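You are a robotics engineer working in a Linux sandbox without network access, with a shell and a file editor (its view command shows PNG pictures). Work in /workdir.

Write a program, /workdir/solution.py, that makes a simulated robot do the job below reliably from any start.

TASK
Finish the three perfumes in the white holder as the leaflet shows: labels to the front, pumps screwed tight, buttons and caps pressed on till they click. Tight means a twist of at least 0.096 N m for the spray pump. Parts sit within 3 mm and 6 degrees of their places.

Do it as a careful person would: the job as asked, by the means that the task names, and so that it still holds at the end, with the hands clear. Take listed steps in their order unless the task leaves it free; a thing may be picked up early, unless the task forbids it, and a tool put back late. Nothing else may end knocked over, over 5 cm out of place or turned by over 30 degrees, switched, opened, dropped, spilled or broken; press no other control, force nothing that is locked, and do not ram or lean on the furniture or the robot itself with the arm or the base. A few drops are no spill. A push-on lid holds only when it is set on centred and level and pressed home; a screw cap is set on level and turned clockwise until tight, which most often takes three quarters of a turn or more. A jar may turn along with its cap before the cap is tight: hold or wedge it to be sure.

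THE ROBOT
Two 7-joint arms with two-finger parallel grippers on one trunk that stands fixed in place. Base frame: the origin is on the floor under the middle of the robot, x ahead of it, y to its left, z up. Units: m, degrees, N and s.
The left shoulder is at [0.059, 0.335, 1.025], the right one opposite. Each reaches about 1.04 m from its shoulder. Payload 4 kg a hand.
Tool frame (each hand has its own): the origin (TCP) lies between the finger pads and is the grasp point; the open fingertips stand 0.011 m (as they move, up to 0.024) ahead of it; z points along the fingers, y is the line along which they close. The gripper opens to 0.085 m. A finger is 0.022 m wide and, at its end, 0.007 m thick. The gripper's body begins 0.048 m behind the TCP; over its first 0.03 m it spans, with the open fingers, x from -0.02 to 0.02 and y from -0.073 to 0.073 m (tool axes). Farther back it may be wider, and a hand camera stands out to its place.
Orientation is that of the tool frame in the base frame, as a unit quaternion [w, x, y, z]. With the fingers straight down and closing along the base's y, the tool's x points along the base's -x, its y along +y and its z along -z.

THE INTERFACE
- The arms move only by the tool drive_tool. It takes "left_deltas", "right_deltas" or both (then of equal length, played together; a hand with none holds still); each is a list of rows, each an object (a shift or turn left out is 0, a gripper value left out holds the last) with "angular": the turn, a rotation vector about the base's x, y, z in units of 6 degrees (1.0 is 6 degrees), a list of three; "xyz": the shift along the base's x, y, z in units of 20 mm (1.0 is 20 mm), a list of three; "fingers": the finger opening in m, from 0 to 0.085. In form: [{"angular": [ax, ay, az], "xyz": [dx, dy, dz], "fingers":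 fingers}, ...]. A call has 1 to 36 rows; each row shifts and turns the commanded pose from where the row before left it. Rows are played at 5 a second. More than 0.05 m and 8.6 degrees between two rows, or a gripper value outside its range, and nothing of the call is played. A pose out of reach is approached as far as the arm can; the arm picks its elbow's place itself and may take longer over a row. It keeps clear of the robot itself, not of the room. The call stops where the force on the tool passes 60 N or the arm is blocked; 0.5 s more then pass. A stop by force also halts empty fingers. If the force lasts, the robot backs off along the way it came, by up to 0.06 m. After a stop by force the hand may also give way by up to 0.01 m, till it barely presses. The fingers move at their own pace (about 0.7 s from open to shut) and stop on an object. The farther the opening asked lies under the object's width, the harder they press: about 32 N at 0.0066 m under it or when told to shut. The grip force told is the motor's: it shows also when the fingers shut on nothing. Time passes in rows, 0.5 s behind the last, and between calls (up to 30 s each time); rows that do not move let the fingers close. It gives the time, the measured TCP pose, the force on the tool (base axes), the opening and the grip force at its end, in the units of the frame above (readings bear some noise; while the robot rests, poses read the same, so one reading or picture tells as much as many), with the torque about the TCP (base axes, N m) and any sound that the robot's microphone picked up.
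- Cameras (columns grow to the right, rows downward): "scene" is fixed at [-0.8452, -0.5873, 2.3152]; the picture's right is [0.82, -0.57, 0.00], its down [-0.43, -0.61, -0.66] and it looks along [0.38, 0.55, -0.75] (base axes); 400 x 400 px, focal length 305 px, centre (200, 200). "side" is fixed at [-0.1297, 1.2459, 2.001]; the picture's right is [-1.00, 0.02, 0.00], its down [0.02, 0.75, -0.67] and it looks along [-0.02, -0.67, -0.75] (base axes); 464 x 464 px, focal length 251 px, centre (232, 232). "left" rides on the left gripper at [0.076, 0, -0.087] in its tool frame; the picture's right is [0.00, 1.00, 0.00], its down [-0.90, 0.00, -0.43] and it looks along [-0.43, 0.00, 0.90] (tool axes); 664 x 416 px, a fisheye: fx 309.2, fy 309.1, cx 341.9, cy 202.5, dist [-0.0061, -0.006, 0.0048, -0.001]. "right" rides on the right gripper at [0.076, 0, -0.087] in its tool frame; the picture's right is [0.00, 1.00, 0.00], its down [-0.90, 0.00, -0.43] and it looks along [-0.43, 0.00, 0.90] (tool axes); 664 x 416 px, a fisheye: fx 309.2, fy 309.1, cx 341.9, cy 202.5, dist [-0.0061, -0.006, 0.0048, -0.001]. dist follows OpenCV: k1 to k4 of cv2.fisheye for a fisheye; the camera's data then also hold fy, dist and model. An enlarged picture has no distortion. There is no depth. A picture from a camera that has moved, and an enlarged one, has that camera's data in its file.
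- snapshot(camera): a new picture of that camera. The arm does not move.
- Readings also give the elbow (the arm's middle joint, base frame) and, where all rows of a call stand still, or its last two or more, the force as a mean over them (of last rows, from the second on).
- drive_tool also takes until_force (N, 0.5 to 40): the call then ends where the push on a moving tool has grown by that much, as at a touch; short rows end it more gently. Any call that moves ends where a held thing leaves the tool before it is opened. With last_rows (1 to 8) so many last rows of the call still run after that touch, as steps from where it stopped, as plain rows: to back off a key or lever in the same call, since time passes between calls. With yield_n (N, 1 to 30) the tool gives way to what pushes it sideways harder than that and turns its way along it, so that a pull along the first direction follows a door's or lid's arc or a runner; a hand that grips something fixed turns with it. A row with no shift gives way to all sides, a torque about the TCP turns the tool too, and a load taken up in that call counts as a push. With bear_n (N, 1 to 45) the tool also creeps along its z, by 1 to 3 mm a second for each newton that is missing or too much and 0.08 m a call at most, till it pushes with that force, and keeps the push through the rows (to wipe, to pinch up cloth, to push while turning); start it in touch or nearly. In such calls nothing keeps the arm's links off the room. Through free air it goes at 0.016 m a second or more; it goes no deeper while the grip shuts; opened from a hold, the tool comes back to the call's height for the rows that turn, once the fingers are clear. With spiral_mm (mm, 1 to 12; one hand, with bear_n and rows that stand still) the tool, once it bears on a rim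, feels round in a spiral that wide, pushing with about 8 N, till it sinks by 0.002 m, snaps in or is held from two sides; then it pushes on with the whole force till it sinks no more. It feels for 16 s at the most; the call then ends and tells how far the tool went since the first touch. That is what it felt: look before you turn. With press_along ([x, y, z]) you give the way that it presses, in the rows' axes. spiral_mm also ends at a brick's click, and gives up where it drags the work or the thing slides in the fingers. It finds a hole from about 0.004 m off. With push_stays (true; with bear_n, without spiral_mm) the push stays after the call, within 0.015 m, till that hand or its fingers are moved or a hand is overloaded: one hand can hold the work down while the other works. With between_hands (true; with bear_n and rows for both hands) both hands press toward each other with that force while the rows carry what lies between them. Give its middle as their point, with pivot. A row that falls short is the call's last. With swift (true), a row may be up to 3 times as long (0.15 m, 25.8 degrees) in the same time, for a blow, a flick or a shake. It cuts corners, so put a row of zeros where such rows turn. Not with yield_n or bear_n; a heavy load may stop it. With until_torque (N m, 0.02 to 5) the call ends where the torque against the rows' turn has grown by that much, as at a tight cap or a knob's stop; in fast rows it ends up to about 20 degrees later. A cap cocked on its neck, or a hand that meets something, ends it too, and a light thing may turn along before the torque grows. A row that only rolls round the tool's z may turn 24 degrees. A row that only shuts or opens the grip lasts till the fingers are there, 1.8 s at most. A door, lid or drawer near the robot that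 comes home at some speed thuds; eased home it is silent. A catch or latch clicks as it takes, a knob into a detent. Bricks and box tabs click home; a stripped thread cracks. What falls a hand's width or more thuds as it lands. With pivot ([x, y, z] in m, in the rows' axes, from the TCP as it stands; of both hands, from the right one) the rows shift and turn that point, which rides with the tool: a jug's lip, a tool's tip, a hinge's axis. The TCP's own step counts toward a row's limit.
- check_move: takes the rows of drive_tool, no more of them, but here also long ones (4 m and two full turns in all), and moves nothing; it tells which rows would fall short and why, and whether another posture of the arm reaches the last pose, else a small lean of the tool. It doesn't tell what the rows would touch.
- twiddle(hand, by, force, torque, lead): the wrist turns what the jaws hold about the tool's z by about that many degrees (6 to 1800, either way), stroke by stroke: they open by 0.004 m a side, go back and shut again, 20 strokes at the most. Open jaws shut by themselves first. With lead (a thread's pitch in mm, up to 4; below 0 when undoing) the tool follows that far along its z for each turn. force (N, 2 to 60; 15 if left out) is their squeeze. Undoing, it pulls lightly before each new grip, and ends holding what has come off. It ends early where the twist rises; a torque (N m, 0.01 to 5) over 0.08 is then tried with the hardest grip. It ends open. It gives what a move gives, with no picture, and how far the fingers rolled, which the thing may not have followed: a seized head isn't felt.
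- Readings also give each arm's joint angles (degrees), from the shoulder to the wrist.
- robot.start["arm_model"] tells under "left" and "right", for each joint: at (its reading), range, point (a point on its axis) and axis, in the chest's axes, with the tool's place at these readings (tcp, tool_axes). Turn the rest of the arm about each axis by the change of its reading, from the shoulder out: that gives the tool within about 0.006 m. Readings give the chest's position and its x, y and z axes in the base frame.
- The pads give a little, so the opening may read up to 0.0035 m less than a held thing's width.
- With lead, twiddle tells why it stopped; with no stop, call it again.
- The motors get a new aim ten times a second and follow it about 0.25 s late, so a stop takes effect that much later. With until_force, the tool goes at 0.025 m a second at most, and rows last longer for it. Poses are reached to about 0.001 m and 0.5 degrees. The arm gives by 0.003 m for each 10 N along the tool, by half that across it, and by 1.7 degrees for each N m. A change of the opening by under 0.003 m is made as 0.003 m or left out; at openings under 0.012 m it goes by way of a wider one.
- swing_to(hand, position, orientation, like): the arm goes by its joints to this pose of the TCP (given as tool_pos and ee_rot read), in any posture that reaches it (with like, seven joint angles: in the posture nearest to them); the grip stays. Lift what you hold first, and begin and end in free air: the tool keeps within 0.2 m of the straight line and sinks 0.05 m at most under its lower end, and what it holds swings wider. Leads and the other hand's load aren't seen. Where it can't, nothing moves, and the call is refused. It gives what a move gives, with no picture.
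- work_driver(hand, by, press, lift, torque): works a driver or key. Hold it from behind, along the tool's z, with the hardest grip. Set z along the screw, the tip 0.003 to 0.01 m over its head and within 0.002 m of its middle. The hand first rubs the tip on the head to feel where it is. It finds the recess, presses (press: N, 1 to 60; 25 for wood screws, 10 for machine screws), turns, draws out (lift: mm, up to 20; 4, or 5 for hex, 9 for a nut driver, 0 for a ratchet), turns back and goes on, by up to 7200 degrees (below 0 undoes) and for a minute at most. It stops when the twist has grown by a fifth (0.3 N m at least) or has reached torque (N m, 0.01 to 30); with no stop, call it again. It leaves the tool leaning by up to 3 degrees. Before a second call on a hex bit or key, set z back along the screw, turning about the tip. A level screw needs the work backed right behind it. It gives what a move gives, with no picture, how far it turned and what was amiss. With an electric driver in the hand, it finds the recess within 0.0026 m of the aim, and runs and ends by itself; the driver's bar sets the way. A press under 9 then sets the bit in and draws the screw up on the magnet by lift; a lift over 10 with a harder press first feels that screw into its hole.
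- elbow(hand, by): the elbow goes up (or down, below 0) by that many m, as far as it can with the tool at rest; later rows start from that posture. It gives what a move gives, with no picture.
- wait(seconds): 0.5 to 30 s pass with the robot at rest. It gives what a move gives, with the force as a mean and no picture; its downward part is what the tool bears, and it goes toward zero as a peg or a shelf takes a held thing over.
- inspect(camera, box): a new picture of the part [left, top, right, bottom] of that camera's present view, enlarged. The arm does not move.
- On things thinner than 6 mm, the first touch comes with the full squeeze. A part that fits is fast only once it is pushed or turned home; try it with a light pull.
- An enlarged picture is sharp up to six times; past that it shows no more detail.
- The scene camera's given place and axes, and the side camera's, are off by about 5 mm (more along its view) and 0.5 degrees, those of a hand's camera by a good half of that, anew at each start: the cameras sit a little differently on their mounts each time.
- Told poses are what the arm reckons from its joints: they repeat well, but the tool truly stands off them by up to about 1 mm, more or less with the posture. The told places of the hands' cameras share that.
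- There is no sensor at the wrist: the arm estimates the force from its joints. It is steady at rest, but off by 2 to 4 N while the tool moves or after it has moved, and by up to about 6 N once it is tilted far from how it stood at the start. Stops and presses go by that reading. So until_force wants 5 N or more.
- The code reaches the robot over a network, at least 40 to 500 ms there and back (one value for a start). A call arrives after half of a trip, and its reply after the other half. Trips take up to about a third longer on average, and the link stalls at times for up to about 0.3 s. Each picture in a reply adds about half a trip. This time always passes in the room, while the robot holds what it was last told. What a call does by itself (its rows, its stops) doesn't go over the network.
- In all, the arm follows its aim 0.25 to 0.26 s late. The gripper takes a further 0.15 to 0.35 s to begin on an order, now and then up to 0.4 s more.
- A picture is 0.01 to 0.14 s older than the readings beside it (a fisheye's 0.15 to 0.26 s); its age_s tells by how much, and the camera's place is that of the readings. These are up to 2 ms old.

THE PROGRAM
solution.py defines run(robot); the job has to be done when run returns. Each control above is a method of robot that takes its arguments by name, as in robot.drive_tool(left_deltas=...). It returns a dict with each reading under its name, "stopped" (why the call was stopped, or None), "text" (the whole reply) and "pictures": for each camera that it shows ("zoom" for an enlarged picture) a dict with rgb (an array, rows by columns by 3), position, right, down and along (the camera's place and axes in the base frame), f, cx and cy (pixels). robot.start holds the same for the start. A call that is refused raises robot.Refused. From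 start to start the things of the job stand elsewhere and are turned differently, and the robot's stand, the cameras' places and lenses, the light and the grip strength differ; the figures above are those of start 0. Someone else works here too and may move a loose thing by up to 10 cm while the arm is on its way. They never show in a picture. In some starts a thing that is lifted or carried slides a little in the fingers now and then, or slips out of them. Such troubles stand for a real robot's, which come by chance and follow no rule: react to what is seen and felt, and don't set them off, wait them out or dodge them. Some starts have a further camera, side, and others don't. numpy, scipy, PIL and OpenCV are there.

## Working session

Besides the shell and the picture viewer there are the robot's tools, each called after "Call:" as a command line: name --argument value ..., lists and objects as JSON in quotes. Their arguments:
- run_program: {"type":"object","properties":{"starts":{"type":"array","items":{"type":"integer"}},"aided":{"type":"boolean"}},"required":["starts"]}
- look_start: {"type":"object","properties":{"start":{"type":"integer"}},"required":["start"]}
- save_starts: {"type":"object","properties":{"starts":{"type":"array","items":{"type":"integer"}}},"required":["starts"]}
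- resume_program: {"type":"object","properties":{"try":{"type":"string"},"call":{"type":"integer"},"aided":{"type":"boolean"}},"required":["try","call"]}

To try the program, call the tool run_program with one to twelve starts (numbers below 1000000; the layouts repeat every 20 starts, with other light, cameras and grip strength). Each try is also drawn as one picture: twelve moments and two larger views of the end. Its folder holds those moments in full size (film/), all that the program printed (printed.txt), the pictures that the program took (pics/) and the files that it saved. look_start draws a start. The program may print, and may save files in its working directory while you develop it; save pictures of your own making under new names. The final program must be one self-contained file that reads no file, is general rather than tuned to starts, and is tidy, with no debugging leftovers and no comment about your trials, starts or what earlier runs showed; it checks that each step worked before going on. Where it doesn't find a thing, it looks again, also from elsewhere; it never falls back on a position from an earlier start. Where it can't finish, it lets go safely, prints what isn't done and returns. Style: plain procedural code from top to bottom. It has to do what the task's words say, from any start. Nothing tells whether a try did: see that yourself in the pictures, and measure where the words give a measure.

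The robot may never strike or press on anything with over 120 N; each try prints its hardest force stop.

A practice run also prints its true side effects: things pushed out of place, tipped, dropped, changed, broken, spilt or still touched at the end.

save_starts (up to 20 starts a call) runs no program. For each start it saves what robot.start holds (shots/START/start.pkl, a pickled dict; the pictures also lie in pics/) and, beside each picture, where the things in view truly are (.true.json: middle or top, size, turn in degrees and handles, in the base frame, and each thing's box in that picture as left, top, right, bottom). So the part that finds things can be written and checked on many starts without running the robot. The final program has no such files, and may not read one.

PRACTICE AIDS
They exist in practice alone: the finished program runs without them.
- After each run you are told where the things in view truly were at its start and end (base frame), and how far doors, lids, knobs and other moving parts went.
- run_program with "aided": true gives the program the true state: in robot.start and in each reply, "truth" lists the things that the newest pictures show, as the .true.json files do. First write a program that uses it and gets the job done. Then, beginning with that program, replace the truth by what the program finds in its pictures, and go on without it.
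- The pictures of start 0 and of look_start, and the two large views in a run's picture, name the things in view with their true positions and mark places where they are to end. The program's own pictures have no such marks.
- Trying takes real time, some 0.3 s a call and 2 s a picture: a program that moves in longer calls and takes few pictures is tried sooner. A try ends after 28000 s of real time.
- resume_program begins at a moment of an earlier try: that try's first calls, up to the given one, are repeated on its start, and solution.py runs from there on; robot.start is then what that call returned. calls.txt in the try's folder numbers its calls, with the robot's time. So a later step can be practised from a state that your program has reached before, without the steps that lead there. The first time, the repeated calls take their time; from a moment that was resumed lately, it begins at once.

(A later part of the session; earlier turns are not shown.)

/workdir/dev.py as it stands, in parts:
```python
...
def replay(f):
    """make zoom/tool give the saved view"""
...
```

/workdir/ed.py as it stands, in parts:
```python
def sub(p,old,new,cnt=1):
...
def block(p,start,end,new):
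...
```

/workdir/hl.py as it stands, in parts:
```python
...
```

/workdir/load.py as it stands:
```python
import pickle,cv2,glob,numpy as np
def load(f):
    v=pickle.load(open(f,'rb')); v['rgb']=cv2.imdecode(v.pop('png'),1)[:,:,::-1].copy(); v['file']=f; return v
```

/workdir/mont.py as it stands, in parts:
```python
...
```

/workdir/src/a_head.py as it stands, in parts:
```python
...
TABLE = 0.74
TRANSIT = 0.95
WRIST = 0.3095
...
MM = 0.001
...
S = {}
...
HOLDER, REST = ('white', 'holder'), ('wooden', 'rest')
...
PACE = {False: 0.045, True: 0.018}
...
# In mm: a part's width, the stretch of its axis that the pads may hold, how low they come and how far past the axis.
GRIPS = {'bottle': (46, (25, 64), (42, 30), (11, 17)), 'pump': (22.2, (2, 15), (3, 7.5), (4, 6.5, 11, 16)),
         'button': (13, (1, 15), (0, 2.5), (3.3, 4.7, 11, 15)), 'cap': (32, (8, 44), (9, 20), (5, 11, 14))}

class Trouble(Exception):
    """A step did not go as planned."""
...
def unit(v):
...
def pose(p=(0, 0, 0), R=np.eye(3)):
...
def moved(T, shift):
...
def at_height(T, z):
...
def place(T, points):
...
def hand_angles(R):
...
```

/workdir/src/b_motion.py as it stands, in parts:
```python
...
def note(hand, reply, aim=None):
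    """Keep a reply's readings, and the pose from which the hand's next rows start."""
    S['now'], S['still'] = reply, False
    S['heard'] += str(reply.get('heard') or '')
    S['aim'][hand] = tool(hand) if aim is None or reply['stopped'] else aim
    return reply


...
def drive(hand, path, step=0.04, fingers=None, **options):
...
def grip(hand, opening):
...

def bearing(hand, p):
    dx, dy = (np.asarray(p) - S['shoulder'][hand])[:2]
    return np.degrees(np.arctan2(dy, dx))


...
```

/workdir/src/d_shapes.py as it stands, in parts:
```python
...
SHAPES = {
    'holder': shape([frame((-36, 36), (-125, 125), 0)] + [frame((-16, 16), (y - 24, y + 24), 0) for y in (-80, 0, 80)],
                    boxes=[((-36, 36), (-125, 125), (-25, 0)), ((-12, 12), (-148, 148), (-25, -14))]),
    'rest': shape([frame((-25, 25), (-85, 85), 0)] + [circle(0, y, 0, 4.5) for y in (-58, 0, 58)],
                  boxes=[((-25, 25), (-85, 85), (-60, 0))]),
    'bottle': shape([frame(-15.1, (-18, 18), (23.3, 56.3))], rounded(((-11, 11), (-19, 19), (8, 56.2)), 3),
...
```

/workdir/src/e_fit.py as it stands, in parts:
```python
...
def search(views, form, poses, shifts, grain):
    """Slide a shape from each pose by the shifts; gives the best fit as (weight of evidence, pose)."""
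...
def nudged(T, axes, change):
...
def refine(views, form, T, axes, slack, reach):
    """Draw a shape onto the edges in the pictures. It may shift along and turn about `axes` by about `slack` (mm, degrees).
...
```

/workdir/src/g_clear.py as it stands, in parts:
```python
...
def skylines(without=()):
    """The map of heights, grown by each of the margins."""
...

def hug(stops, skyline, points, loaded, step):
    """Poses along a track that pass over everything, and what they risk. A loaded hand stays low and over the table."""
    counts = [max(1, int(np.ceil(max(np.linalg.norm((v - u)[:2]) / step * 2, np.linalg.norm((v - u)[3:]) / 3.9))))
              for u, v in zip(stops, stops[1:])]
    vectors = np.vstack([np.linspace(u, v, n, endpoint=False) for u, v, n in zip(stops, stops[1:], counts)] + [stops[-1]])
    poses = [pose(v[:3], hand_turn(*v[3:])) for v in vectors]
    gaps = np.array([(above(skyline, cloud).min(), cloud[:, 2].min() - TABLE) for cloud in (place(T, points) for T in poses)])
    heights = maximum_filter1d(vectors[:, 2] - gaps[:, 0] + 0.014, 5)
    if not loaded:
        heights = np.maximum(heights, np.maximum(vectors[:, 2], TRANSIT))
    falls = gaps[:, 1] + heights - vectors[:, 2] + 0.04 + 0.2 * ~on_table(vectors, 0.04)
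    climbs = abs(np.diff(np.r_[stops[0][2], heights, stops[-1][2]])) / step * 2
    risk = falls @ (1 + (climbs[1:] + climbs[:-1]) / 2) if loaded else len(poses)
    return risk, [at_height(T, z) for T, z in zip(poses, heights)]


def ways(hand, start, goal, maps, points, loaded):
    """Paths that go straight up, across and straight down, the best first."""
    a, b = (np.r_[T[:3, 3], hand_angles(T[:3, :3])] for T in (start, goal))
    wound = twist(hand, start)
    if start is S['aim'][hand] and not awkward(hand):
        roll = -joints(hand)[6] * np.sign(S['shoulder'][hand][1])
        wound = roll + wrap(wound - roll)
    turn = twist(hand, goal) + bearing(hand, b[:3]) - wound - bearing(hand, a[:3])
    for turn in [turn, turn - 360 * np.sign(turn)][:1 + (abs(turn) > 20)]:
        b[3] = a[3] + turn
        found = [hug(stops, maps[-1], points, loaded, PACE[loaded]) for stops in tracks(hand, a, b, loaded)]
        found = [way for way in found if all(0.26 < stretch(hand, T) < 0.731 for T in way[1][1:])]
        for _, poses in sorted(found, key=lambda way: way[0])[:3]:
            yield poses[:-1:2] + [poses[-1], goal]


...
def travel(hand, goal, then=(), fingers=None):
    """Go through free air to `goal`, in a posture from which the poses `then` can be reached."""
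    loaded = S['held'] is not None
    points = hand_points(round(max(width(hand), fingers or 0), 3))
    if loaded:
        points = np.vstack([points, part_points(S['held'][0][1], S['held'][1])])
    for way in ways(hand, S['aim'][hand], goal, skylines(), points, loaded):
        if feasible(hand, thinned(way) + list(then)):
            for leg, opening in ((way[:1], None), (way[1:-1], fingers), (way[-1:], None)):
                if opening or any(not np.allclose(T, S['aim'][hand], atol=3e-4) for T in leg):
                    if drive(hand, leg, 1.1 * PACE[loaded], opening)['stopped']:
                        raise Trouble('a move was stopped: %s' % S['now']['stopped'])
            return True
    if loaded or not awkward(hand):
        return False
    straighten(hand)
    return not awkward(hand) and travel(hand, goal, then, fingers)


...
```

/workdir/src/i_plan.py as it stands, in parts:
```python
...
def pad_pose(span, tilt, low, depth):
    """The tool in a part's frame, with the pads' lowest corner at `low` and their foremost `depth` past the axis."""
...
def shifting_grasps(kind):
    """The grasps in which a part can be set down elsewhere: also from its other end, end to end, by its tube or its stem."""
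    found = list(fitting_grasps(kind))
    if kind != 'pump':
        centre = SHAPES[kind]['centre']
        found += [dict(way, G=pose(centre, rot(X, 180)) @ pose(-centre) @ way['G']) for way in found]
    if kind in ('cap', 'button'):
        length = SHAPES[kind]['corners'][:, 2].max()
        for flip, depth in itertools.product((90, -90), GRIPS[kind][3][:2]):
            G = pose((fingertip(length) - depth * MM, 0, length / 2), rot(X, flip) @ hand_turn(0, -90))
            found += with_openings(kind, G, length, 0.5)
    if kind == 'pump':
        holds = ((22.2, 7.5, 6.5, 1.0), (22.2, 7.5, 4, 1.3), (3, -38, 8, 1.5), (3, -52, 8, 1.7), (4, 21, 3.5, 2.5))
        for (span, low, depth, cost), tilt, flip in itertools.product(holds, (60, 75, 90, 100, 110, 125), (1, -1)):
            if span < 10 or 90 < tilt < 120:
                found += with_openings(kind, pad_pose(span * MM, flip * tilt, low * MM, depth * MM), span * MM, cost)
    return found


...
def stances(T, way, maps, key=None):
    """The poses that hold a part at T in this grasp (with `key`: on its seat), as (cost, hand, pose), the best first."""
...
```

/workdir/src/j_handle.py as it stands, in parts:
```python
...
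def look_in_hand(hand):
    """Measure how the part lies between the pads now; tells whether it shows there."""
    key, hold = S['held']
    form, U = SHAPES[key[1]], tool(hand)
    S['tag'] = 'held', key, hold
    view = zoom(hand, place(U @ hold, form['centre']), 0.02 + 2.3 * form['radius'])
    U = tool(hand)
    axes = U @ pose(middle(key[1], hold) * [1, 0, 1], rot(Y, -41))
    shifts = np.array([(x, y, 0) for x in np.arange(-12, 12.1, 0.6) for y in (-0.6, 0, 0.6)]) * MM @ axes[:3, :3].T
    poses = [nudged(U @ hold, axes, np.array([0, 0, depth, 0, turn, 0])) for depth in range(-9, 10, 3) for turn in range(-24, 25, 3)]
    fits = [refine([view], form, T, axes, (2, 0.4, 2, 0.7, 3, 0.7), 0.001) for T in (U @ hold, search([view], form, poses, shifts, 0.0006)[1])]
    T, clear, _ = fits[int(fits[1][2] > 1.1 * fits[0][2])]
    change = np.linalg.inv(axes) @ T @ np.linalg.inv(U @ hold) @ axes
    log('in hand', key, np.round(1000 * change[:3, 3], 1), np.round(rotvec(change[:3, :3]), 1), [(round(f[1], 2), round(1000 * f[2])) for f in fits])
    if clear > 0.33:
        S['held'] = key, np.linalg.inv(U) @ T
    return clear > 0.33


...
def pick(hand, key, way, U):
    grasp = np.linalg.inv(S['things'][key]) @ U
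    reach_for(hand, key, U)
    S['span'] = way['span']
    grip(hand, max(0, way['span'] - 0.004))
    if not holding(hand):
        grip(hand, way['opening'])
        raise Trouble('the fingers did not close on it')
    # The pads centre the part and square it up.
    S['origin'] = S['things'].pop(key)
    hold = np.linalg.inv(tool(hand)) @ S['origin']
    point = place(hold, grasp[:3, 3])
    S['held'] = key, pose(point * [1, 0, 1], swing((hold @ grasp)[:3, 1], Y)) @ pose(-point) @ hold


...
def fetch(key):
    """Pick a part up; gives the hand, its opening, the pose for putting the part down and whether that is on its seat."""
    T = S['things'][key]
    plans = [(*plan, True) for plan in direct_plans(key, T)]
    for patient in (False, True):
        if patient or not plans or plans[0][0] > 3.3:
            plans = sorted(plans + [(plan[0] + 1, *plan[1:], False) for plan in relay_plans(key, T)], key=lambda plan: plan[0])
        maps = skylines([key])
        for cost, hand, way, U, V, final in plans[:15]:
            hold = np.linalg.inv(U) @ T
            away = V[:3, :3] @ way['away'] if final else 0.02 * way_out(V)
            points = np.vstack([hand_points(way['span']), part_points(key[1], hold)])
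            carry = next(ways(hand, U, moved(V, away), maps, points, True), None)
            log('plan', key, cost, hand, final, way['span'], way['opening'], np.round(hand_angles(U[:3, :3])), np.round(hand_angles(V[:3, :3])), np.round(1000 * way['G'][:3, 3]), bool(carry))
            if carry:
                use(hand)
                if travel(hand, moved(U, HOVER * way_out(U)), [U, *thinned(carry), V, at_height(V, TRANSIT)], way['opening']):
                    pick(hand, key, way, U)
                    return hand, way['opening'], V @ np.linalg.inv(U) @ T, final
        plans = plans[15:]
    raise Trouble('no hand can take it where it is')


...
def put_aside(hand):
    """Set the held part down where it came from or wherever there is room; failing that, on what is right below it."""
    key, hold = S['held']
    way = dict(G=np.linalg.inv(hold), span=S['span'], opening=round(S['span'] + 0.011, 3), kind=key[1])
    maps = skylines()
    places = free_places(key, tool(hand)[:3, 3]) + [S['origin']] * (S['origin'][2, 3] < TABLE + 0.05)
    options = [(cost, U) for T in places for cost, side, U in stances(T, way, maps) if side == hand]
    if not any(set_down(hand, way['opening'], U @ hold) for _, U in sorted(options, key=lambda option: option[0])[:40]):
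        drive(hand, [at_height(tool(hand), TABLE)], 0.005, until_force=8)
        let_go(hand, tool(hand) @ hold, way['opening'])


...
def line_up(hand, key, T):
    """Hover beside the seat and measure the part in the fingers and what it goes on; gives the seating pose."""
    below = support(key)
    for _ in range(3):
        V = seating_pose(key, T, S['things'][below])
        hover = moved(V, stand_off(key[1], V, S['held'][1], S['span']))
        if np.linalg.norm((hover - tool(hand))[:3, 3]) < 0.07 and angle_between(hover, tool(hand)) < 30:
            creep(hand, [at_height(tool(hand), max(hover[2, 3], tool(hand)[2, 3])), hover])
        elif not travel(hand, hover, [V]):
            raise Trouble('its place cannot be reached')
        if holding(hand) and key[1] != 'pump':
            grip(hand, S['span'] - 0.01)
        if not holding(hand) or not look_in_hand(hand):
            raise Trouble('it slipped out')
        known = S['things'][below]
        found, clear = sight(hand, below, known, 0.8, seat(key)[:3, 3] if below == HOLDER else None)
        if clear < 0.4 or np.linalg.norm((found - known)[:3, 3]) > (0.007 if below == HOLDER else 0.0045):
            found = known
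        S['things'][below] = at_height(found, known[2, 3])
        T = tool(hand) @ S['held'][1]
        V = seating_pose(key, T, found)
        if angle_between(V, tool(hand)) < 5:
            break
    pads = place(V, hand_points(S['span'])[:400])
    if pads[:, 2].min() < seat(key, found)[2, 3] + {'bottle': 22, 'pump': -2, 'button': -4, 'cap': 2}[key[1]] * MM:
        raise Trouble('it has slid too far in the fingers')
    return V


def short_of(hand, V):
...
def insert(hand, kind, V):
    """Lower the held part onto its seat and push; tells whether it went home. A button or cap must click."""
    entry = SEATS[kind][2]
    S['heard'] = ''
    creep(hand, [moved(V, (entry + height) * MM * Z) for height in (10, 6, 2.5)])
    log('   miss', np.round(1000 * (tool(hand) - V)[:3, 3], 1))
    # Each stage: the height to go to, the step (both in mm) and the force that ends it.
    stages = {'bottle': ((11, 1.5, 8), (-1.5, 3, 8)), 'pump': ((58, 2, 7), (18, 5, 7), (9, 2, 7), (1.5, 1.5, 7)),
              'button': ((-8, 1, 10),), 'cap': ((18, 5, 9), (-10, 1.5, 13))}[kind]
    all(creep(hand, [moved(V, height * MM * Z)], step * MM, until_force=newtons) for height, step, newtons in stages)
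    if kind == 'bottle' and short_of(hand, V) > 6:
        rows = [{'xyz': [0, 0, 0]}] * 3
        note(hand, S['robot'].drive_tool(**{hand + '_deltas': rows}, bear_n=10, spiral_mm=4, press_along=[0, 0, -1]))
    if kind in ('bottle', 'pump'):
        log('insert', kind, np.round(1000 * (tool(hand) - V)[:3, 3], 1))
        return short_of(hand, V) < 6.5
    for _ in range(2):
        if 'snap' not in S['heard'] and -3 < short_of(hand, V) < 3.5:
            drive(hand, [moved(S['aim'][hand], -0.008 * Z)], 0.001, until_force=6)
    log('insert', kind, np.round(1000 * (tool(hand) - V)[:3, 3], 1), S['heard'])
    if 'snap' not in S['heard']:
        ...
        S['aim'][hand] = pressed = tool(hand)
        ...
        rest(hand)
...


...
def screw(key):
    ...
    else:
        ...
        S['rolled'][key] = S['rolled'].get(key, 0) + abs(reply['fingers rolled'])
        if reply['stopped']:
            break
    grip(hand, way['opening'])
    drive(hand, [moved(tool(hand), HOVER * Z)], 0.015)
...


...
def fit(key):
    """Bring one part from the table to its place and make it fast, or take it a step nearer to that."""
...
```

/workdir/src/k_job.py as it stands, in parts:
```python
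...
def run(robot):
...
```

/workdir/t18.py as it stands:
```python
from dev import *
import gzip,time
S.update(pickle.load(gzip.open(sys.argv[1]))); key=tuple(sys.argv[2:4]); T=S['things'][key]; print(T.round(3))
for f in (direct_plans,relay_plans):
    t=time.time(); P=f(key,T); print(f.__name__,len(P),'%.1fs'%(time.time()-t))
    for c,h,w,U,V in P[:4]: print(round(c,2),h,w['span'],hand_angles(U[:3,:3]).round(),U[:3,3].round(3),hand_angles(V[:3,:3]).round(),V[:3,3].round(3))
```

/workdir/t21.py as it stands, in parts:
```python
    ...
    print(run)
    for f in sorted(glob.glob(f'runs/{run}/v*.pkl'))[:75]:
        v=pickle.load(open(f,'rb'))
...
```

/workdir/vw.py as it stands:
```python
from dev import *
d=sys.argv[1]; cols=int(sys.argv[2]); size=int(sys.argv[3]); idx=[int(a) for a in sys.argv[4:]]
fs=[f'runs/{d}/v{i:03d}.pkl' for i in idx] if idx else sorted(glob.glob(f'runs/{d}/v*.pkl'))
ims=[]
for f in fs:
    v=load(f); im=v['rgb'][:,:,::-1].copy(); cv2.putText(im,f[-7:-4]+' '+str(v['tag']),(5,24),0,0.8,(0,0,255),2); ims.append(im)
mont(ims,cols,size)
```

View /workdir/view/a.png

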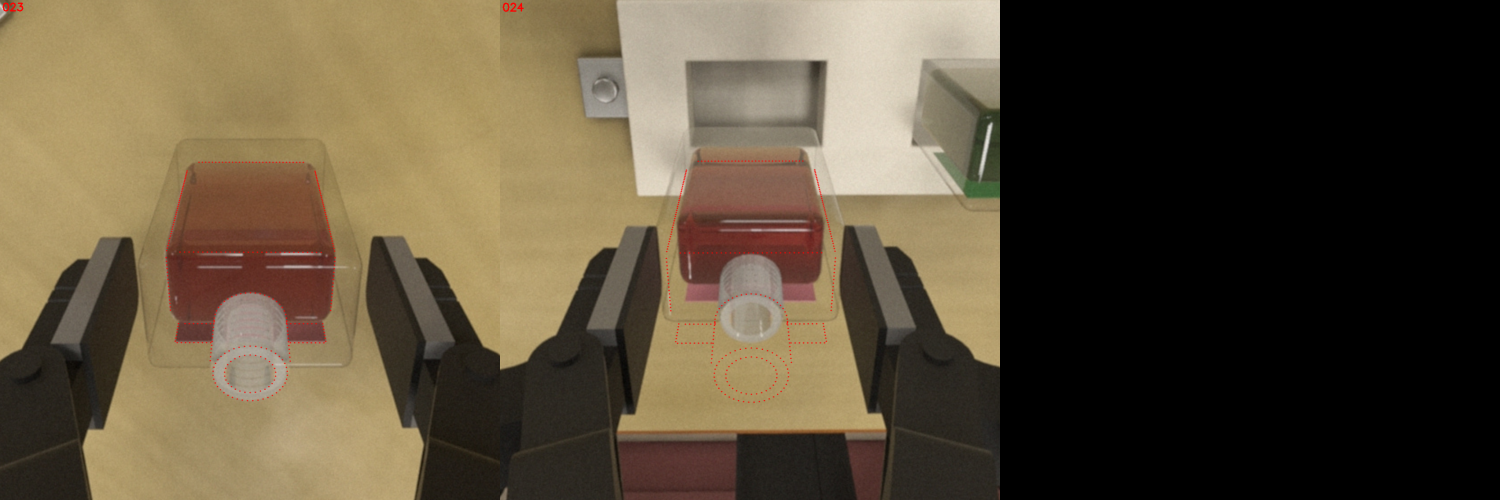

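```bash
cd /workdir && for s in 20 21 22 23 24 25 26 27 28 29 30 31; do python hl.py 025_start$s 1 40 | grep "in hand" | awk -v s=$s '{d=sqrt($6*$6+$8*$8); if (d>3.2 || $10>3 || $10<-3) print s, $0}' | cut -c1-110; done; python t18.py runs/025_start24/s007.pkl.gz pink pump; python hl.py 025_start22 17 18 m | sed 's/ J .* ;/ ;/' | cut -c1-150 | grep -A14 "^plan"; python hl.py 025_start25 20 20 m | sed 's/ J .* ;/ ;/' | cut -c1-150
```

```text
20 #25 in hand pink bottle 1.8 -0.8 -7.1 -0.4 0.1 -0.2 0.39 36 0.54 94
23 #39 in hand green pump -1.1 0.0 0.1 0.1 5.3 0.3 0.26 -9 0.43 42
23 #52 in hand green pump 0.1 -0.5 5.5 0.1 4.0 0.1 0.43 41 0.59 91
23 #54 in hand green pump -0.5 0.4 -3.8 -0.3 -3.5 -0.3 0.58 88 0.7 122
23 #80 in hand green button -0.0 -0.7 8.9 -0.0 5.2 -0.0 0.19 -8 0.61 35
25 #48 in hand green pump -0.7 -1.0 3.4 0.3 0.4 0.2 0.37 25 0.49 63
25 #57 in hand pink pump -0.8 -0.4 4.7 -0.6 1.3 -0.5 0.36 18 0.68 118
26 #55 in hand green pump -2.8 0.6 5.7 -0.1 4.0 -0.2 0.22 -23 0.46 54
26 #68 in hand purple button 2.6 0.1 5.7 -0.0 3.3 0.0 0.25 -3 0.64 31
26 #78 in hand purple button -0.6 -0.5 -3.4 0.0 -1.6 0.0 0.62 30 0.75 40
27 #84 in hand pink cap 0.7 -0.1 -0.1 0.3 -3.7 0.3 0.77 170 0.77 170
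30 #24 in hand pink bottle 5.2 -0.6 9.4 -0.3 -9.2 0.2 0.12 -62 0.28 -7
31 #12 in hand purple bottle 3.6 -0.5 2.5 -0.1 1.5 0.2 0.52 78 0.62 123
31 #39 in hand green pump -0.2 -0.5 4.3 0.5 2.2 1.2 0.41 32 0.57 85
[[ 0.249  0.106  0.963  0.738]
 [ 0.027 -0.994  0.103 -0.355]
 [ 0.968  0.    -0.25   0.755]
 [ 0.     0.     0.     1.   ]]
direct_plans 0 0.3s
relay_plans 56 3.1s
4.35 right 0.004 [ 8.  5. -6.] [ 0.766 -0.349  0.771] [ 0.  5. -0.] [ 0.582 -0.35   0.771]
4.48 right 0.004 [4. 5. 6.] [ 0.767 -0.354  0.771] [ 0.  5. -0.] [ 0.582 -0.35   0.771]
4.66 right 0.004 [ 8.  5. -6.] [ 0.766 -0.349  0.771] [ 2.  5. -6.] [ 0.582 -0.348  0.771]
4.79 right 0.004 [4. 5. 6.] [ 0.767 -0.354  0.771] [ 2.  5. -6.] [ 0.582 -0.348  0.771]
plan green cap 1.0817 right True 0.032 0.043 119.0 -30.0 -0.0 2.0 60.0 0.0 -15.0 0.0 41.0 True
r 976.2 0.6214 -0.2342 0.9504 -0.2 39.4 0.2 F 1.7 1.0 -0.2 w 0.0428 ;
r 979.3 0.6539 -0.2896 0.9495 42.8 14.2 0.3 F 2.3 1.0 -0.7 w 0.0428 ; {right hand out of reach approached as far as the arm can: row 7 row 7: joint 7 
r 980.6 0.6534 -0.2891 0.82 42.8 14.2 0.1 F 1.5 0.5 0.7 w 0.0428 ;
r 982.0 0.6535 -0.2895 0.8203 42.8 14.2 0.1 F 1.5 0.6 0.3 w 0.0428 ;
#103 sight green cap 0.7339 -0.4229 0.7556 0.8 0.5 -0.2 0.6879 138
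r 983.3 0.6555 -0.2922 0.8193 44.4 13.3 -0.3 F 1.6 0.9 0.6 w 0.0428 ; {right hand out of reach approached as far as the arm can: row 1 row 1: joint 7 
r 984.1 0.6559 -0.2922 0.8195 44.4 13.3 -0.3 F 1.4 0.9 0.2 w 0.0428 ; {right hand out of reach approached as far as the arm can: row 1 row 1: joint 7 
r 985.0 0.6559 -0.2922 0.8195 44.4 13.3 -0.3 F 1.4 0.9 0.3 w 0.0428 ; {right hand out of reach approached as far as the arm can: row 1 row 1: joint 7 
r 986.4 0.6559 -0.2922 0.8194 44.4 13.3 -0.3 F 1.6 1.0 0.4 w 0.0428 ;
#104 sight green cap 0.734 -0.4233 0.7554 0.0 -0.3 -0.2 0.7015 132
r 987.7 0.6559 -0.2922 0.8194 44.4 13.3 -0.3 F 1.5 0.9 0.4 w 0.0428 ; {right hand out of reach approached as far as the arm can: row 1 row 1: joint 7 
r 989.0 0.6559 -0.2922 0.8194 44.4 13.3 -0.3 F 1.3 1.0 0.4 w 0.0428 ;
#105 sight green cap 0.734 -0.4233 0.7553 0.0 -0.1 -0.1 0.7071 135
r 990.4 0.6559 -0.2922 0.8194 44.4 13.3 -0.3 F 1.6 1.0 0.2 w 0.0428 ; {right hand out of reach approached as far as the arm can: row 1 row 1: joint 7 
--
plan green cap 1.0793 right True 0.032 0.043 119.0 -30.0 -0.0 2.0 60.0 0.0 -15.0 0.0 41.0 True
r 1020.2 0.59 -0.2999 0.9504 59.7 -0.2 -0.4 F 1.0 0.6 -0.8 w 0.0428 ;
r 1022.7 0.7147 -0.3859 0.9494 119.0 -30.1 -0.3 F 0.5 1.2 0.4 w 0.0428 ;
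r 1024.2 0.7146 -0.3856 0.8201 118.8 -30.2 -0.4 F 1.3 0.9 0.1 w 0.0428 ;
r 1025.5 0.7146 -0.3859 0.8204 118.8 -30.2 -0.4 F 0.9 0.9 0.0 w 0.0428 ;
#108 sight green cap 0.7347 -0.4172 0.7558 0.9 4.8 0.0 0.0296 -111
TROUBLE green cap it is no longer there
r 1027.6 0.7141 -0.3865 0.87 118.7 -30.1 -0.4 F 1.3 1.5 0.8 w 0.0428 ;
CHECKPOINT 20 pink cap 819.9 cpu 98
r 822.0 0.6777 -0.3006 0.9486 -44.8 0.5 0.1 F -0.5 -2.4 0.8 w 0.0572 ;
r 823.9 0.5747 -0.2852 0.9498 -60.1 -0.1 0.2 F -0.7 -1.9 0.3 w 0.0572 ;
r 824.9 0.5742 -0.2856 0.9427 -60.1 -0.1 0.2 F -1.7 -1.7 1.8 w 0.0572 ;
r 826.1 0.5742 -0.2855 0.943 -60.1 -0.1 0.2 F -1.7 -1.7 1.8 w 0.0572 ;
#87 examine pink cap 0.6993 -0.2092 0.7561 0.5157 0.8568 0.0 0.7958 
plan pink cap 1.3587 right True 0.032 0.043 58.0 -10.0 -6.0 16.0 80.0 -0.0 -20.0 0.0 24.0 True
r 828.8 0.5749 -0.2854 0.9495 -60.1 -0.0 0.3 F -1.5 -2.0 -0.3 w 0.0572 ;
r 832.6 0.7064 -0.186 0.9493 58.3 -9.8 -5.8 F -2.2 -2.4 0.0 w 0.0431 ;
r 833.9 0.7061 -0.1857 0.8242 58.2 -9.8 -5.8 F -1.0 -1.8 0.8 w 0.0431 ;
r 835.2 0.7061 -0.1855 0.8248 58.2 -9.7 -5.8 F -2.0 -1.9 -0.3 w 0.0431 ;
#88 sight pink cap 0.6983 -0.2103 0.7561 -0.9 -1.1 0.0 0.0044 -116
TROUBLE pink cap it is no longer there
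r 837.2 0.702 -0.1825 0.8746 58.2 -9.7 -5.8 F -0.8 -1.8 -1.9 w 0.0431 ;
```

```bash
cd /workdir && python hl.py 025_start24 7 7 | grep examine; ls runs/025_start24/v00[78].pkl; python vw.py 025_start24 3 600 8 47 48 2>&1 | tail -1
```

```text
#47 examine pink pump 0.7374 -0.3542 0.7548 0.9625 0.1046 -0.2504 0.6725 
runs/025_start24/v007.pkl
runs/025_start24/v008.pkl
```

View /workdir/view/a.png

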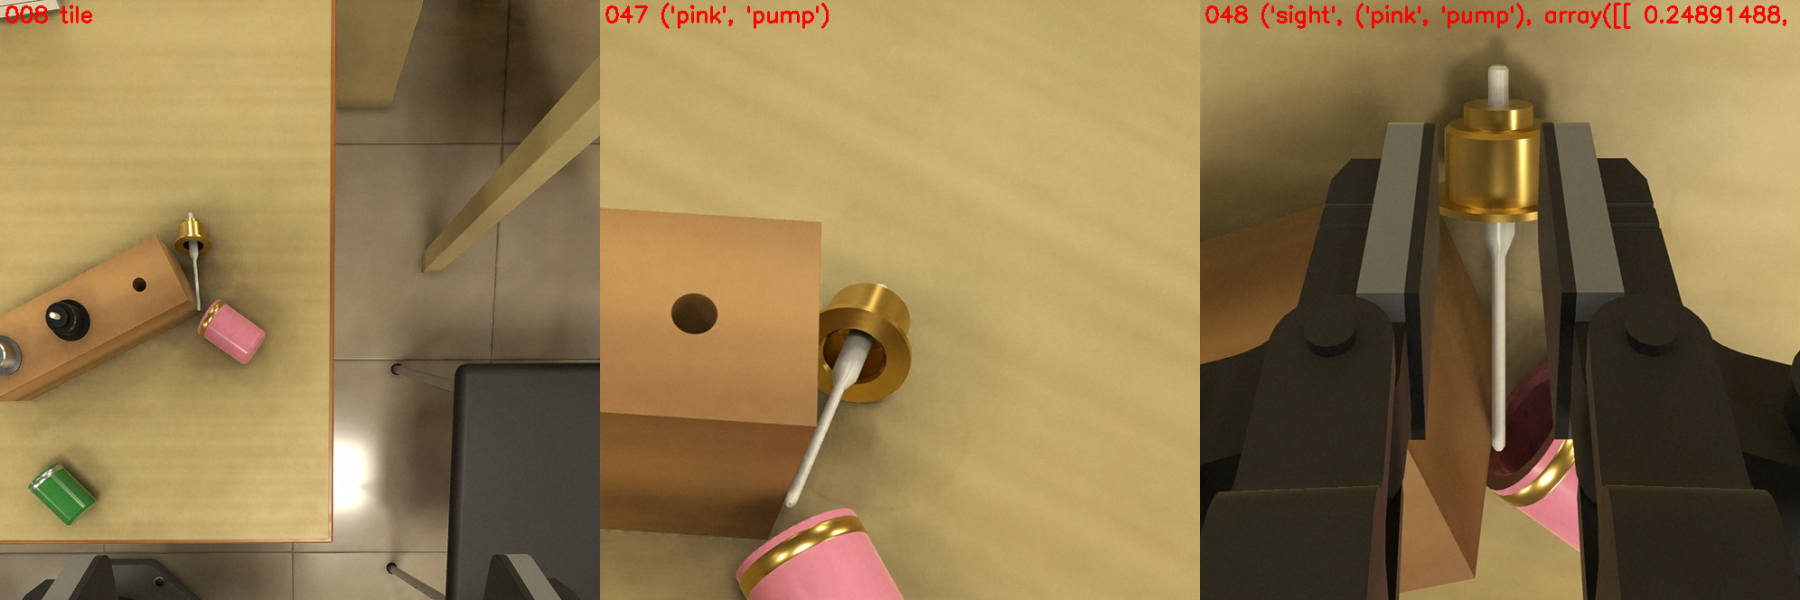

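```bash
cd /workdir && cat t18.py; cat > t24.py <<'E'
from dev import *
import gzip
S.update(pickle.load(gzip.open('runs/025_start24/s007.pkl.gz','rb')))
key=('pink','pump'); T=S['things'][key]; R=S['things'][REST]
print(R[:3,3],hand_angles(R[:3,:3]@np.diag([1,-1,-1.])))
A=pose([*T[:2,3],TABLE],np.column_stack([unit(T[:3,2]*[1,1,0]),np.cross(Z,unit(T[:3,2]*[1,1,0])),Z]))
print(np.round(1000*place(np.linalg.inv(A)@R,SHAPES['rest']['corners']))[1::2])
print(np.round(1000*place(np.linalg.inv(A)@S['things']['pink','cap'],[[0,0,0],[0,0,.046]])))
maps=skylines([key])
for span,lows,depths in ((22.2,(7.5,9,10.5),(3,4,6.5)),(14,(16.5,),(3,5)),(7,(-23,-27),(4,8)),(3,(-34,-38,-52),(4,8)),(30,(-11,-5,-1),(2,4))):
  for low in lows:
    for depth in depths:
      for spare in (0.006,):
        best=[]
        for tilt in (40,50,60,75,90,100,110,125,140):
          for flip in (1,-1):
            way=dict(G=pad_pose(span*MM,flip*tilt,low*MM,depth*MM),span=span*MM,opening=round(span*MM+spare,3),kind='pump')
            st=stances(T,way,maps)
            if st: best.append((round(st[0][0],1),flip*tilt,np.round(hand_angles(st[0][2][:3,:3])).tolist()))
        print(span,low,depth,sorted(best)[:3])
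E
python t24.py
```

```text
from dev import *
import gzip,time
S.update(pickle.load(gzip.open(sys.argv[1]))); key=tuple(sys.argv[2:4]); T=S['things'][key]; print(T.round(3))
for f in (direct_plans,relay_plans):
    t=time.time(); P=f(key,T); print(f.__name__,len(P),'%.1fs'%(time.time()-t))
    for c,h,w,U,V in P[:4]: print(round(c,2),h,w['span'],hand_angles(U[:3,:3]).round(),U[:3,3].round(3),hand_angles(V[:3,:3]).round(),V[:3,3].round(3))
[ 0.67469702 -0.27119992  0.80014272] [25.77618814 -0.          0.        ]
[[ -49.    1.   60.]
 [-107.  161.   60.]
 [  -2.   18.   60.]
 [ -60.  178.   60.]]
[[-56.  -6.  16.]
 [-86. -40.  16.]]
22.2 7.5 3 [(np.float64(2.4), 100, [7.0, -5.0, -6.0]), (np.float64(3.7), 110, [1.0, 5.0, 17.0]), (np.float64(4.1), -100, [-173.0, 5.0, 6.0])]
22.2 7.5 4 [(np.float64(2.6), 100, [9.0, -5.0, -12.0]), (np.float64(4.3), -100, [-171.0, 5.0, 12.0])]
22.2 7.5 6.5 [(np.float64(2.2), 100, [6.0, -5.0, -0.0]), (np.float64(4.0), -100, [-174.0, 4.0, -0.0])]
22.2 9 3 [(np.float64(1.9), 100, [7.0, -5.0, -6.0]), (np.float64(3.6), -100, [-173.0, 5.0, 6.0]), (np.float64(3.7), 110, [1.0, 5.0, 17.0])]
22.2 9 4 [(np.float64(2.0), 100, [9.0, -5.0, -12.0]), (np.float64(3.7), -100, [-171.0, 5.0, 12.0])]
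22.2 9 6.5 [(np.float64(2.4), 100, [7.0, -5.0, -6.0]), (np.float64(4.1), -100, [-173.0, 5.0, 6.0])]
22.2 10.5 3 [(np.float64(1.9), 100, [7.0, -5.0, -6.0]), (np.float64(2.7), 110, [-1.0, 4.0, 23.0]), (np.float64(3.6), -100, [-173.0, 5.0, 6.0])]
22.2 10.5 4 [(np.float64(1.9), 100, [7.0, -5.0, -6.0]), (np.float64(3.6), -100, [-173.0, 5.0, 6.0])]
22.2 10.5 6.5 [(np.float64(1.9), 100, [7.0, -5.0, -6.0]), (np.float64(3.6), -100, [-173.0, 5.0, 6.0])]
14 16.5 3 [(np.float64(0.9), 110, [4.0, 5.0, 6.0]), (np.float64(2.7), -110, [-176.0, -5.0, -6.0])]
14 16.5 5 [(np.float64(1.1), 110, [6.0, 5.0, -0.0]), (np.float64(2.9), -110, [-174.0, -5.0, -0.0])]
7 -23 4 []
7 -23 8 []
7 -27 4 []
7 -27 8 []
3 -34 4 []
3 -34 8 []
3 -38 4 []
3 -38 8 []
3 -52 4 []
3 -52 8 []
30 -11 2 []
30 -11 4 []
30 -5 2 []
30 -5 4 []
30 -1 2 []
30 -1 4 []
```

```bash
cd /workdir && grep -h "fingers rolled" runs/025_start*/log.txt | sed 's/.*; *\(.*\)/\1/' | cut -c1-200 | sort | uniq -c | sort -rn | head -30; grep -h "fingers rolled" runs/025_start20/log.txt | cut -c1-400; python t23.py cap | cut -c1-160
```

```text
     10 the twist at the wrist rose to the torque asked for {'fingers rolled': 711.0, 'strokes': 7}
      5 the twist at the wrist rose to the torque asked for {'fingers rolled': 713.0, 'strokes': 7}
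      3 the twist at the wrist rose to the torque asked for {'fingers rolled': 709.0, 'strokes': 6}
      2 the twist at the wrist rose to the torque asked for {'fingers rolled': 683.0, 'strokes': 6}
      2 the twist at the wrist rose to the torque asked for {'fingers rolled': 682.0, 'strokes': 6}
      1 the twist at the wrist rose to the torque asked for {'fingers rolled': 730.0, 'strokes': 7}
      1 the twist at the wrist rose to the torque asked for {'fingers rolled': 703.0, 'strokes': 7}
      1 the twist at the wrist rose to the torque asked for {'fingers rolled': 692.0, 'strokes': 6}
    l 318.9 [0.6845, 0.149, 0.8427] [-17.8, -0.3, 0.4] err None F [1.7, 1.4, 0.9] M [-0.18, 0.27, 0.05] w 0.0328 J 17 57 2 51 -1 71 2 ; the twist at the wrist rose to the torque asked for {'fingers rolled': 711.0, 'strokes': 7}
    l 445.1 [0.6863, 0.2296, 0.8436] [-25.8, -0.6, 0.6] err None F [1.7, 0.9, 2.8] M [-0.07, 0.21, -0.07] w 0.0335 J 8 54 -3 56 3 69 14 ; the twist at the wrist rose to the torque asked for {'fingers rolled': 730.0, 'strokes': 7}
    l 569.5 [0.6856, 0.3098, 0.8424] [-123.1, -0.1, -0.1] err None F [0.8, 1.0, 0.9] M [-0.18, 0.16, -0.02] w 0.0328 J -9 56 -27 59 24 69 107 ; the twist at the wrist rose to the torque asked for {'fingers rolled': 683.0, 'strokes': 6}
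21 purple tilt 80 before-seen [0.6 0.6] end-seen [ 0.2 -0.3  0.6] seen-truth [ 0.1 -0.2 -1. ] lean [-0.2  0. ] foot in tool [-30.2   0.2  25.5] SNAP
21 pink   tilt 90 before-seen [ 0.2 -0.5] end-seen [ 0.3 -0.   1.2] seen-truth [ 0.5  0.4 -1. ] lean [-0.1 -0.2] foot in tool [-19.8  -0.   17.1] SNAP
22 purple tilt 60 before-seen [-0.6  0.1] end-seen [0.6 0.3 1.1] seen-truth [-0.5  0.6 -0.9] lean [-0.2  0.1] foot in tool [-28.5  -0.2  33.8] SNAP
22 green  tilt 60 before-seen [-1.  -0.3] end-seen [-0.3  0.   1.1] seen-truth [-0.1 -0.2 -0.9] lean [ 0.6 -0.3] foot in tool [-30.6  -0.2  33.5] SNAP
24 purple tilt 59 before-seen [0.5 0.3] end-seen [0.9 0.1 1. ] seen-truth [-0.5  0.4 -1. ] lean [-0.3 -0.2] foot in tool [-30.1  -0.2  35.2] SNAP
25 green  tilt 81 before-seen [0.8 0.3] end-seen [ 1.   0.4 -0.7] seen-truth [-1.4 -0.8 -0.9] lean [-0.5 -0.3] foot in tool [-21.6  -0.1  17.6] SNAP
25 pink   tilt 60 before-seen [ 0.7 -0. ] end-seen [0.4 0.3 0.1] seen-truth [-0.4  0.  -1. ] lean [ 0.1 -0.2] foot in tool [-29.2   0.   32.6] SNAP
27 purple tilt 70 before-seen [ 0.1 -0.5] end-seen [0.5 0.2 0.7] seen-truth [-1.   0.6 -0.8] lean [-0.1 -0.3] foot in tool [-20.4  -0.   22.2] SNAP
27 pink   tilt 84 before-seen [-0.2 -0.3] end-seen [-0.   0.1  0.9] seen-truth [-0.1 -0.2 -0.7] lean [-0.4 -0.4] foot in tool [-19.5  -0.1  22.7] SNAP
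28 purple tilt 70 before-seen [ 0.1 -0.6] end-seen [ 0.8  0.  -0.1] seen-truth [ 0.  -0.3 -0.7] lean [-0.7  0.2] foot in tool [-30.3   0.1  25.4] SNAP
28 green  tilt 60 before-seen [ 0.3 -0.3] end-seen [-0.2  0.3  0.9] seen-truth [-0.2 -0.9 -1. ] lean [-0.3 -0.1] foot in tool [-27.7   0.1  32.6] SNAP
28 pink   tilt 90 before-seen [-0.6 -0.6] end-seen [1.  0.4 0.5] seen-truth [-0.2 -0.6 -0.6] lean [-0.  -0.3] foot in tool [-20.5  -0.1  12. ] SNAP
31 purple tilt 81 before-seen [0.3 0.8] end-seen [ 0.4 -0.7  0.5] seen-truth [-0.4 -0.2 -0.8] lean [-0.5  0.3] foot in tool [-20.1  -0.   18. ] SNAP
31 pink   tilt 70 before-seen [-0.2  0.4] end-seen [0.4 0.2 0.8] seen-truth [-0.1 -0.  -0.8] lean [-0.1 -0.2] foot in tool [-30.4  -0.   26.6] SNAP
31 green  tilt 60 before-seen [0.2 0. ] end-seen [0.7 0.4 0.5] seen-truth [-0.2 -0.1 -0.7] lean [-0.7 -0.1] foot in tool [-29.8   0.1  33.9] SNAP
```

```bash
cd /workdir && python - <<'E'
from ed import *
# reach-limited transit height
sub('b_motion.py','''def bearing(hand, p):''','''def aloft(hand, T):
    """The pose at the height for crossing the table, or as near to that as the arm reaches."""
    x, y, z = T[:3, 3] - WRIST * T[:3, 2] - S['shoulder'][hand]
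    return moved(T, max(0, min(TRANSIT - T[2, 3], np.sqrt(max(0, 0.72 ** 2 - x * x - y * y)) - z)) * Z)


def bearing(hand, p):''')
sub('g_clear.py','def hug(stops, skyline, points, loaded, step):','def hug(hand, stops, skyline, points, loaded):')
sub('g_clear.py','''    counts = [max(1, int(np.ceil(''','''    step = PACE[loaded]
    counts = [max(1, int(np.ceil(''')
sub('g_clear.py',"gaps[:, 0] + 0.014, 5)","gaps[:, 0] + 0.02, 5)")
sub('g_clear.py',"np.maximum(heights, np.maximum(vectors[:, 2], TRANSIT))","np.maximum(heights, [aloft(hand, T)[2, 3] for T in poses])")
sub('g_clear.py',"hug(stops, maps[-1], points, loaded, PACE[loaded])","hug(hand, stops, maps[-1], points, loaded)")
sub('g_clear.py','''            for leg, opening in ((way[:1], None), (way[1:-1], fingers), (way[-1:], None)):
                if opening or any(not np.allclose(T, S['aim'][hand], atol=3e-4) for T in leg):
                    if drive(hand, leg, 1.1 * PACE[loaded], opening)['stopped']:
                        raise Trouble('a move was stopped: %s' % S['now']['stopped'])
            return True''','''            for leg, opening in ((way[:1], None), (way[1:-1], fingers)) + ((way[-1:], None),) * (not loaded):
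                if opening or any(not np.allclose(T, S['aim'][hand], atol=3e-4) for T in leg):
                    if drive(hand, leg, 1.1 * PACE[loaded], opening)['stopped']:
                        raise Trouble('a move was stopped: %s' % S['now']['stopped'])
            if loaded:
                drive(hand, way[-1:], 0.005, until_force=10)
            return True''')
sub('j_handle.py',"V, at_height(V, TRANSIT)]","V, aloft(hand, V)]")
sub('j_handle.py',"[S['origin']] * (S['origin'][2, 3] < TABLE + 0.05)","([S['origin']] if S['origin'][2, 3] < TABLE + 0.05 else [])")
# falling short
sub('b_motion.py',"""    S['now'], S['still'] = reply, False
""","""    if aim is not None and (np.linalg.norm(reply[hand + '_tool_pos'] - aim[:3, 3]) > 0.02 or any('out of reach' in name for name in reply)):
        reply['stopped'] = reply['stopped'] or 'the pose is out of reach'
    S['now'], S['still'] = reply, False
""")
# grasps
sub('a_head.py',"(2, 15), (3, 7.5), (4, 6.5, 11, 16))","(2, 15), (4.5, 7.5), (4, 6.5, 11, 16))")
sub('a_head.py',"(1, 15), (0, 2.5), (3.3","(1, 15), (2, 4), (3.3")
sub('i_plan.py',"holds = ((22.2, 7.5, 6.5, 1.0), (22.2, 7.5, 4, 1.3), (3, -38, 8, 1.5), (3, -52, 8, 1.7), (4, 21, 3.5, 2.5))",
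 "holds = ((22.2, 7.5, 6.5, 1.0), (22.2, 9.5, 4, 1.5), (3, -38, 8, 2.5), (3, -52, 8, 2.7), (14, 17, 5, 3.5))")
sub('i_plan.py',"end to end, by its tube or its stem.","end to end, by its tube or its boss.")
sub('j_handle.py',"""        grip(hand, way['opening'])
        raise Trouble('the fingers did not close on it')""","""        grip(hand, way['opening'])
        way['cost'] += 1
        raise Trouble('the fingers did not close on it')""")
sub('j_handle.py',"'pump': -2, 'button': -4,","'pump': -2, 'button': -1.7,")
sub('j_handle.py',"""    for _ in range(2):
        if 'snap' not in S['heard'] and -3 < short_of(hand, V) < 3.5:
            drive(hand, [moved(S['aim'][hand], -0.008 * Z)], 0.001, until_force=6)
""","""    if 'snap' not in S['heard'] and -3 < short_of(hand, V) < 3:
        drive(hand, [moved(V, -0.014 * Z)], 0.001, until_force=15)
""")
sub('j_handle.py',"""        if reply['stopped']:
            break
    grip(hand, way['opening'])""","""        if reply['stopped'] and S['rolled'][key] > 540:
            break
    grip(hand, way['opening'])""")
block('j_handle.py',"    shifts = np.array([(x, y, 0) for x in np.arange(-12","    change = np.linalg.inv(axes)",'''    fits = [(*refine([view], form, U @ hold, axes, (2, 0.4, 1, 0.7, 2, 0.7), 0.001), 1.15)]
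    if fits[0][1] < 0.6:
        # It may have slid or turned between the pads; of fits that are as good, the nearest counts.
        far = min(0.024, form['radius'])
        shifts = np.array([(x, y, 0) for x in np.arange(-far, far, 0.0006) for y in (-0.0006, 0, 0.0006)]) @ axes[:3, :3].T
        for depth in np.arange(-4, 7) / 6:
            poses = [nudged(U @ hold, axes, np.array([0, 0, depth * far / MM, 0, turn, 0])) for turn in range(-24, 25, 3)]
            T = search([view], form, poses, shifts, 0.0006)[1]
            fits.append((*refine([view], form, T, axes, (2, 0.4, 1.5, 0.7, 3, 0.7), 0.001), 1 - 0.2 * abs(depth)))
    T, clear, _, _ = max(fits, key=lambda fit: fit[2] * fit[3] if fit[2] > 0 else -1)
''')
sub('j_handle.py',"[(round(f[1], 2), round(1000 * f[2])) for f in fits])","round(clear, 2), 'first', round(fits[0][1], 2), [round(1000 * f[2]) for f in fits])")
E
cat > t25.py <<'E'
# replay all in-hand looks
from dev import *
import dev,io,contextlib
from multiprocessing import Pool
def job(run):
    out=[]
    for f in sorted(glob.glob(f'runs/{run}/v*.pkl')):
        if pickle.load(open(f,'rb'))['tag'][0]!='held': continue
        v=replay(f); b=io.StringIO()
        with contextlib.redirect_stdout(b): dev.look_in_hand(v['hand'])
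        out.append(run[-2:]+' '+f[-7:-4]+' '+b.getvalue().strip().replace('in hand ','').replace("'",''))
    return out
L=sum(Pool(2).map(job,sys.argv[1:]),[]); print(len(L))
for l in L:
    if l.count(',')>10: print(l)
E
time python t25.py 025_start{20..31}
```

```text
142
20 012 (purple, bottle) [2.1, 0.2, -1.8] [0.2, 0.3, 0.5] 0.63 first 0.25 [-15, 9, 13, 69, 96, 117, 43, 9, -35, -33, -33, -35]
20 025 (pink, bottle) [3.6, -0.1, -8.9] [-0.5, -2.5, -0.2] 0.53 first 0.36 [23, 20, 49, 82, 75, 52, 29, -7, -27, 4, -5, 3]
20 040 (green, pump) [0.4, 0.1, 0.1] [0.1, 1.6, 0.1] 0.57 first 0.57 [81, 14, 22, 40, 50, 84, 73, 44, 33, 25, -3, 14]
20 060 (purple, button) [1.5, -0.0, -2.3] [-0.0, 0.1, -0.0] 0.83 first 0.22 [-6, 32, 46, 47, 47, 43, 24, 28, 27, 25, 22, 19]
22 056 (green, pump) [-0.3, -0.0, 0.1] [0.4, 0.5, 0.5] 0.57 first 0.57 [82, 16, 13, 16, 56, 84, 86, 61, 45, 36, 25, 4]
22 089 (green, button) [-1.2, -0.7, 0.3] [-0.0, 0.0, 0.0] 0.77 first 0.54 [27, 27, 26, 23, 39, 42, 42, 33, 32, 31, 28, 26]
23 012 (purple, bottle) [2.2, -0.0, 0.5] [-0.0, 0.1, -0.1] 0.71 first 0.48 [46, 26, 34, 51, 75, 105, 97, 34, 21, -29, -10, -8]
23 024 (pink, bottle) [2.3, 0.1, -2.0] [0.2, 2.2, -0.1] 0.72 first 0.52 [78, 16, 57, 128, 155, 150, 14, 8, -7, -23, -11, -15]
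23 039 (green, pump) [-0.4, 0.5, 0.0] [0.1, 5.4, 0.2] 0.44 first 0.23 [-18, -12, -5, 24, 25, 44, 41, 13, 11, -10, -22, -25]
23 054 (green, pump) [-0.6, 0.5, -4.0] [-0.2, -3.6, -0.2] 0.7 first 0.58 [88, 53, 55, 77, 123, 92, 69, 35, 26, 21, 5, 16]
23 070 (green, button) [0.4, 0.0, -0.1] [0.0, -0.3, 0.0] 0.52 first 0.52 [18, 3, 2, 12, 19, 18, 17, 2, 5, 8, 12, 12]
23 084 (green, button) [0.4, 0.3, -0.2] [-0.1, 0.4, -0.0] 0.59 first 0.59 [33, 30, 29, 27, 22, 22, 21, 18, 19, 18, 21, 18]
23 086 (green, button) [0.4, 0.3, -0.2] [-0.0, 0.1, -0.0] 0.6 first 0.6 [34, 31, 29, 27, 24, 23, 21, 18, 19, 20, 22, 18]
25 048 (green, pump) [-0.8, -0.5, 4.3] [0.2, 0.0, 0.2] 0.5 first 0.42 [39, -5, -3, 9, 40, 44, 66, 55, 37, 25, 20, 6]
25 057 (pink, pump) [-0.9, 0.0, 4.2] [-0.6, 1.3, -0.5] 0.7 first 0.37 [22, 20, 22, 38, 52, 88, 124, 114, 77, 62, 38, 17]
26 055 (green, pump) [-2.5, -0.1, 6.6] [0.7, 3.6, 0.8] 0.57 first 0.22 [-23, 5, 15, 23, 33, 55, 81, 85, 25, 13, -8, 32]
26 057 (green, pump) [0.3, -0.1, 0.1] [-0.4, -0.7, -0.4] 0.48 first 0.48 [58, -3, 4, 27, 42, 53, 38, 24, 4, 2, 9, -25]
26 078 (purple, button) [-1.3, -0.6, -4.3] [0.0, -3.0, 0.0] 0.79 first 0.58 [26, 43, 43, 42, 31, 32, 31, 30, 37, 37, 37, 38]
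28 043 (green, pump) [-2.2, 0.0, 0.5] [-0.0, -1.3, -0.0] 0.7 first 0.4 [31, 8, 32, 60, 81, 122, 123, 82, 51, 56, 43, 13]
29 025 (pink, bottle) [1.8, 0.1, -1.5] [0.1, 1.2, 0.1] 0.67 first 0.58 [99, 8, 38, 63, 133, 132, 100, 27, 15, -6, 0, -1]
29 047 (green, pump) [-1.0, 0.0, 0.5] [-0.1, 2.5, -0.1] 0.65 first 0.39 [29, 5, 32, 55, 85, 106, 95, 53, 41, 46, 36, 29]
29 068 (purple, button) [1.4, -0.0, -0.7] [-0.0, -0.0, -0.0] 0.83 first 0.23 [-5, 30, 37, 47, 48, 47, 42, 33, 31, 28, 26, 22]
30 018 (green, bottle) [1.9, -0.0, 1.1] [0.0, 0.4, -0.2] 0.66 first 0.39 [23, 19, 30, 29, 80, 90, 91, 5, 8, -15, -38, -21]
30 024 (pink, bottle) [9.9, -0.1, 16.8] [0.1, -0.6, -0.1] 0.62 first 0.12 [-61, -29, -12, -11, -17, -28, -8, -12, 2, 117, 116, 84]
31 012 (purple, bottle) [2.9, -0.1, 1.4] [-0.2, -0.9, 0.1] 0.63 first 0.53 [84, -1, 26, 31, 48, 117, 121, 49, 11, 0, 2, -7]
31 018 (green, bottle) [1.8, -0.1, -0.3] [-0.3, -1.0, 0.0] 0.7 first 0.56 [95, 13, 37, 47, 127, 142, 129, 29, 24, -6, -3, -14]
31 030 (purple, pump) [0.7, -0.0, 0.5] [0.0, -1.2, -0.0] 0.6 first 0.6 [79, 31, 48, 50, 53, 81, 80, 41, 15, 26, 25, 43]
real	0m29.155s
user	0m48.390s
sys	0m4.221s
```

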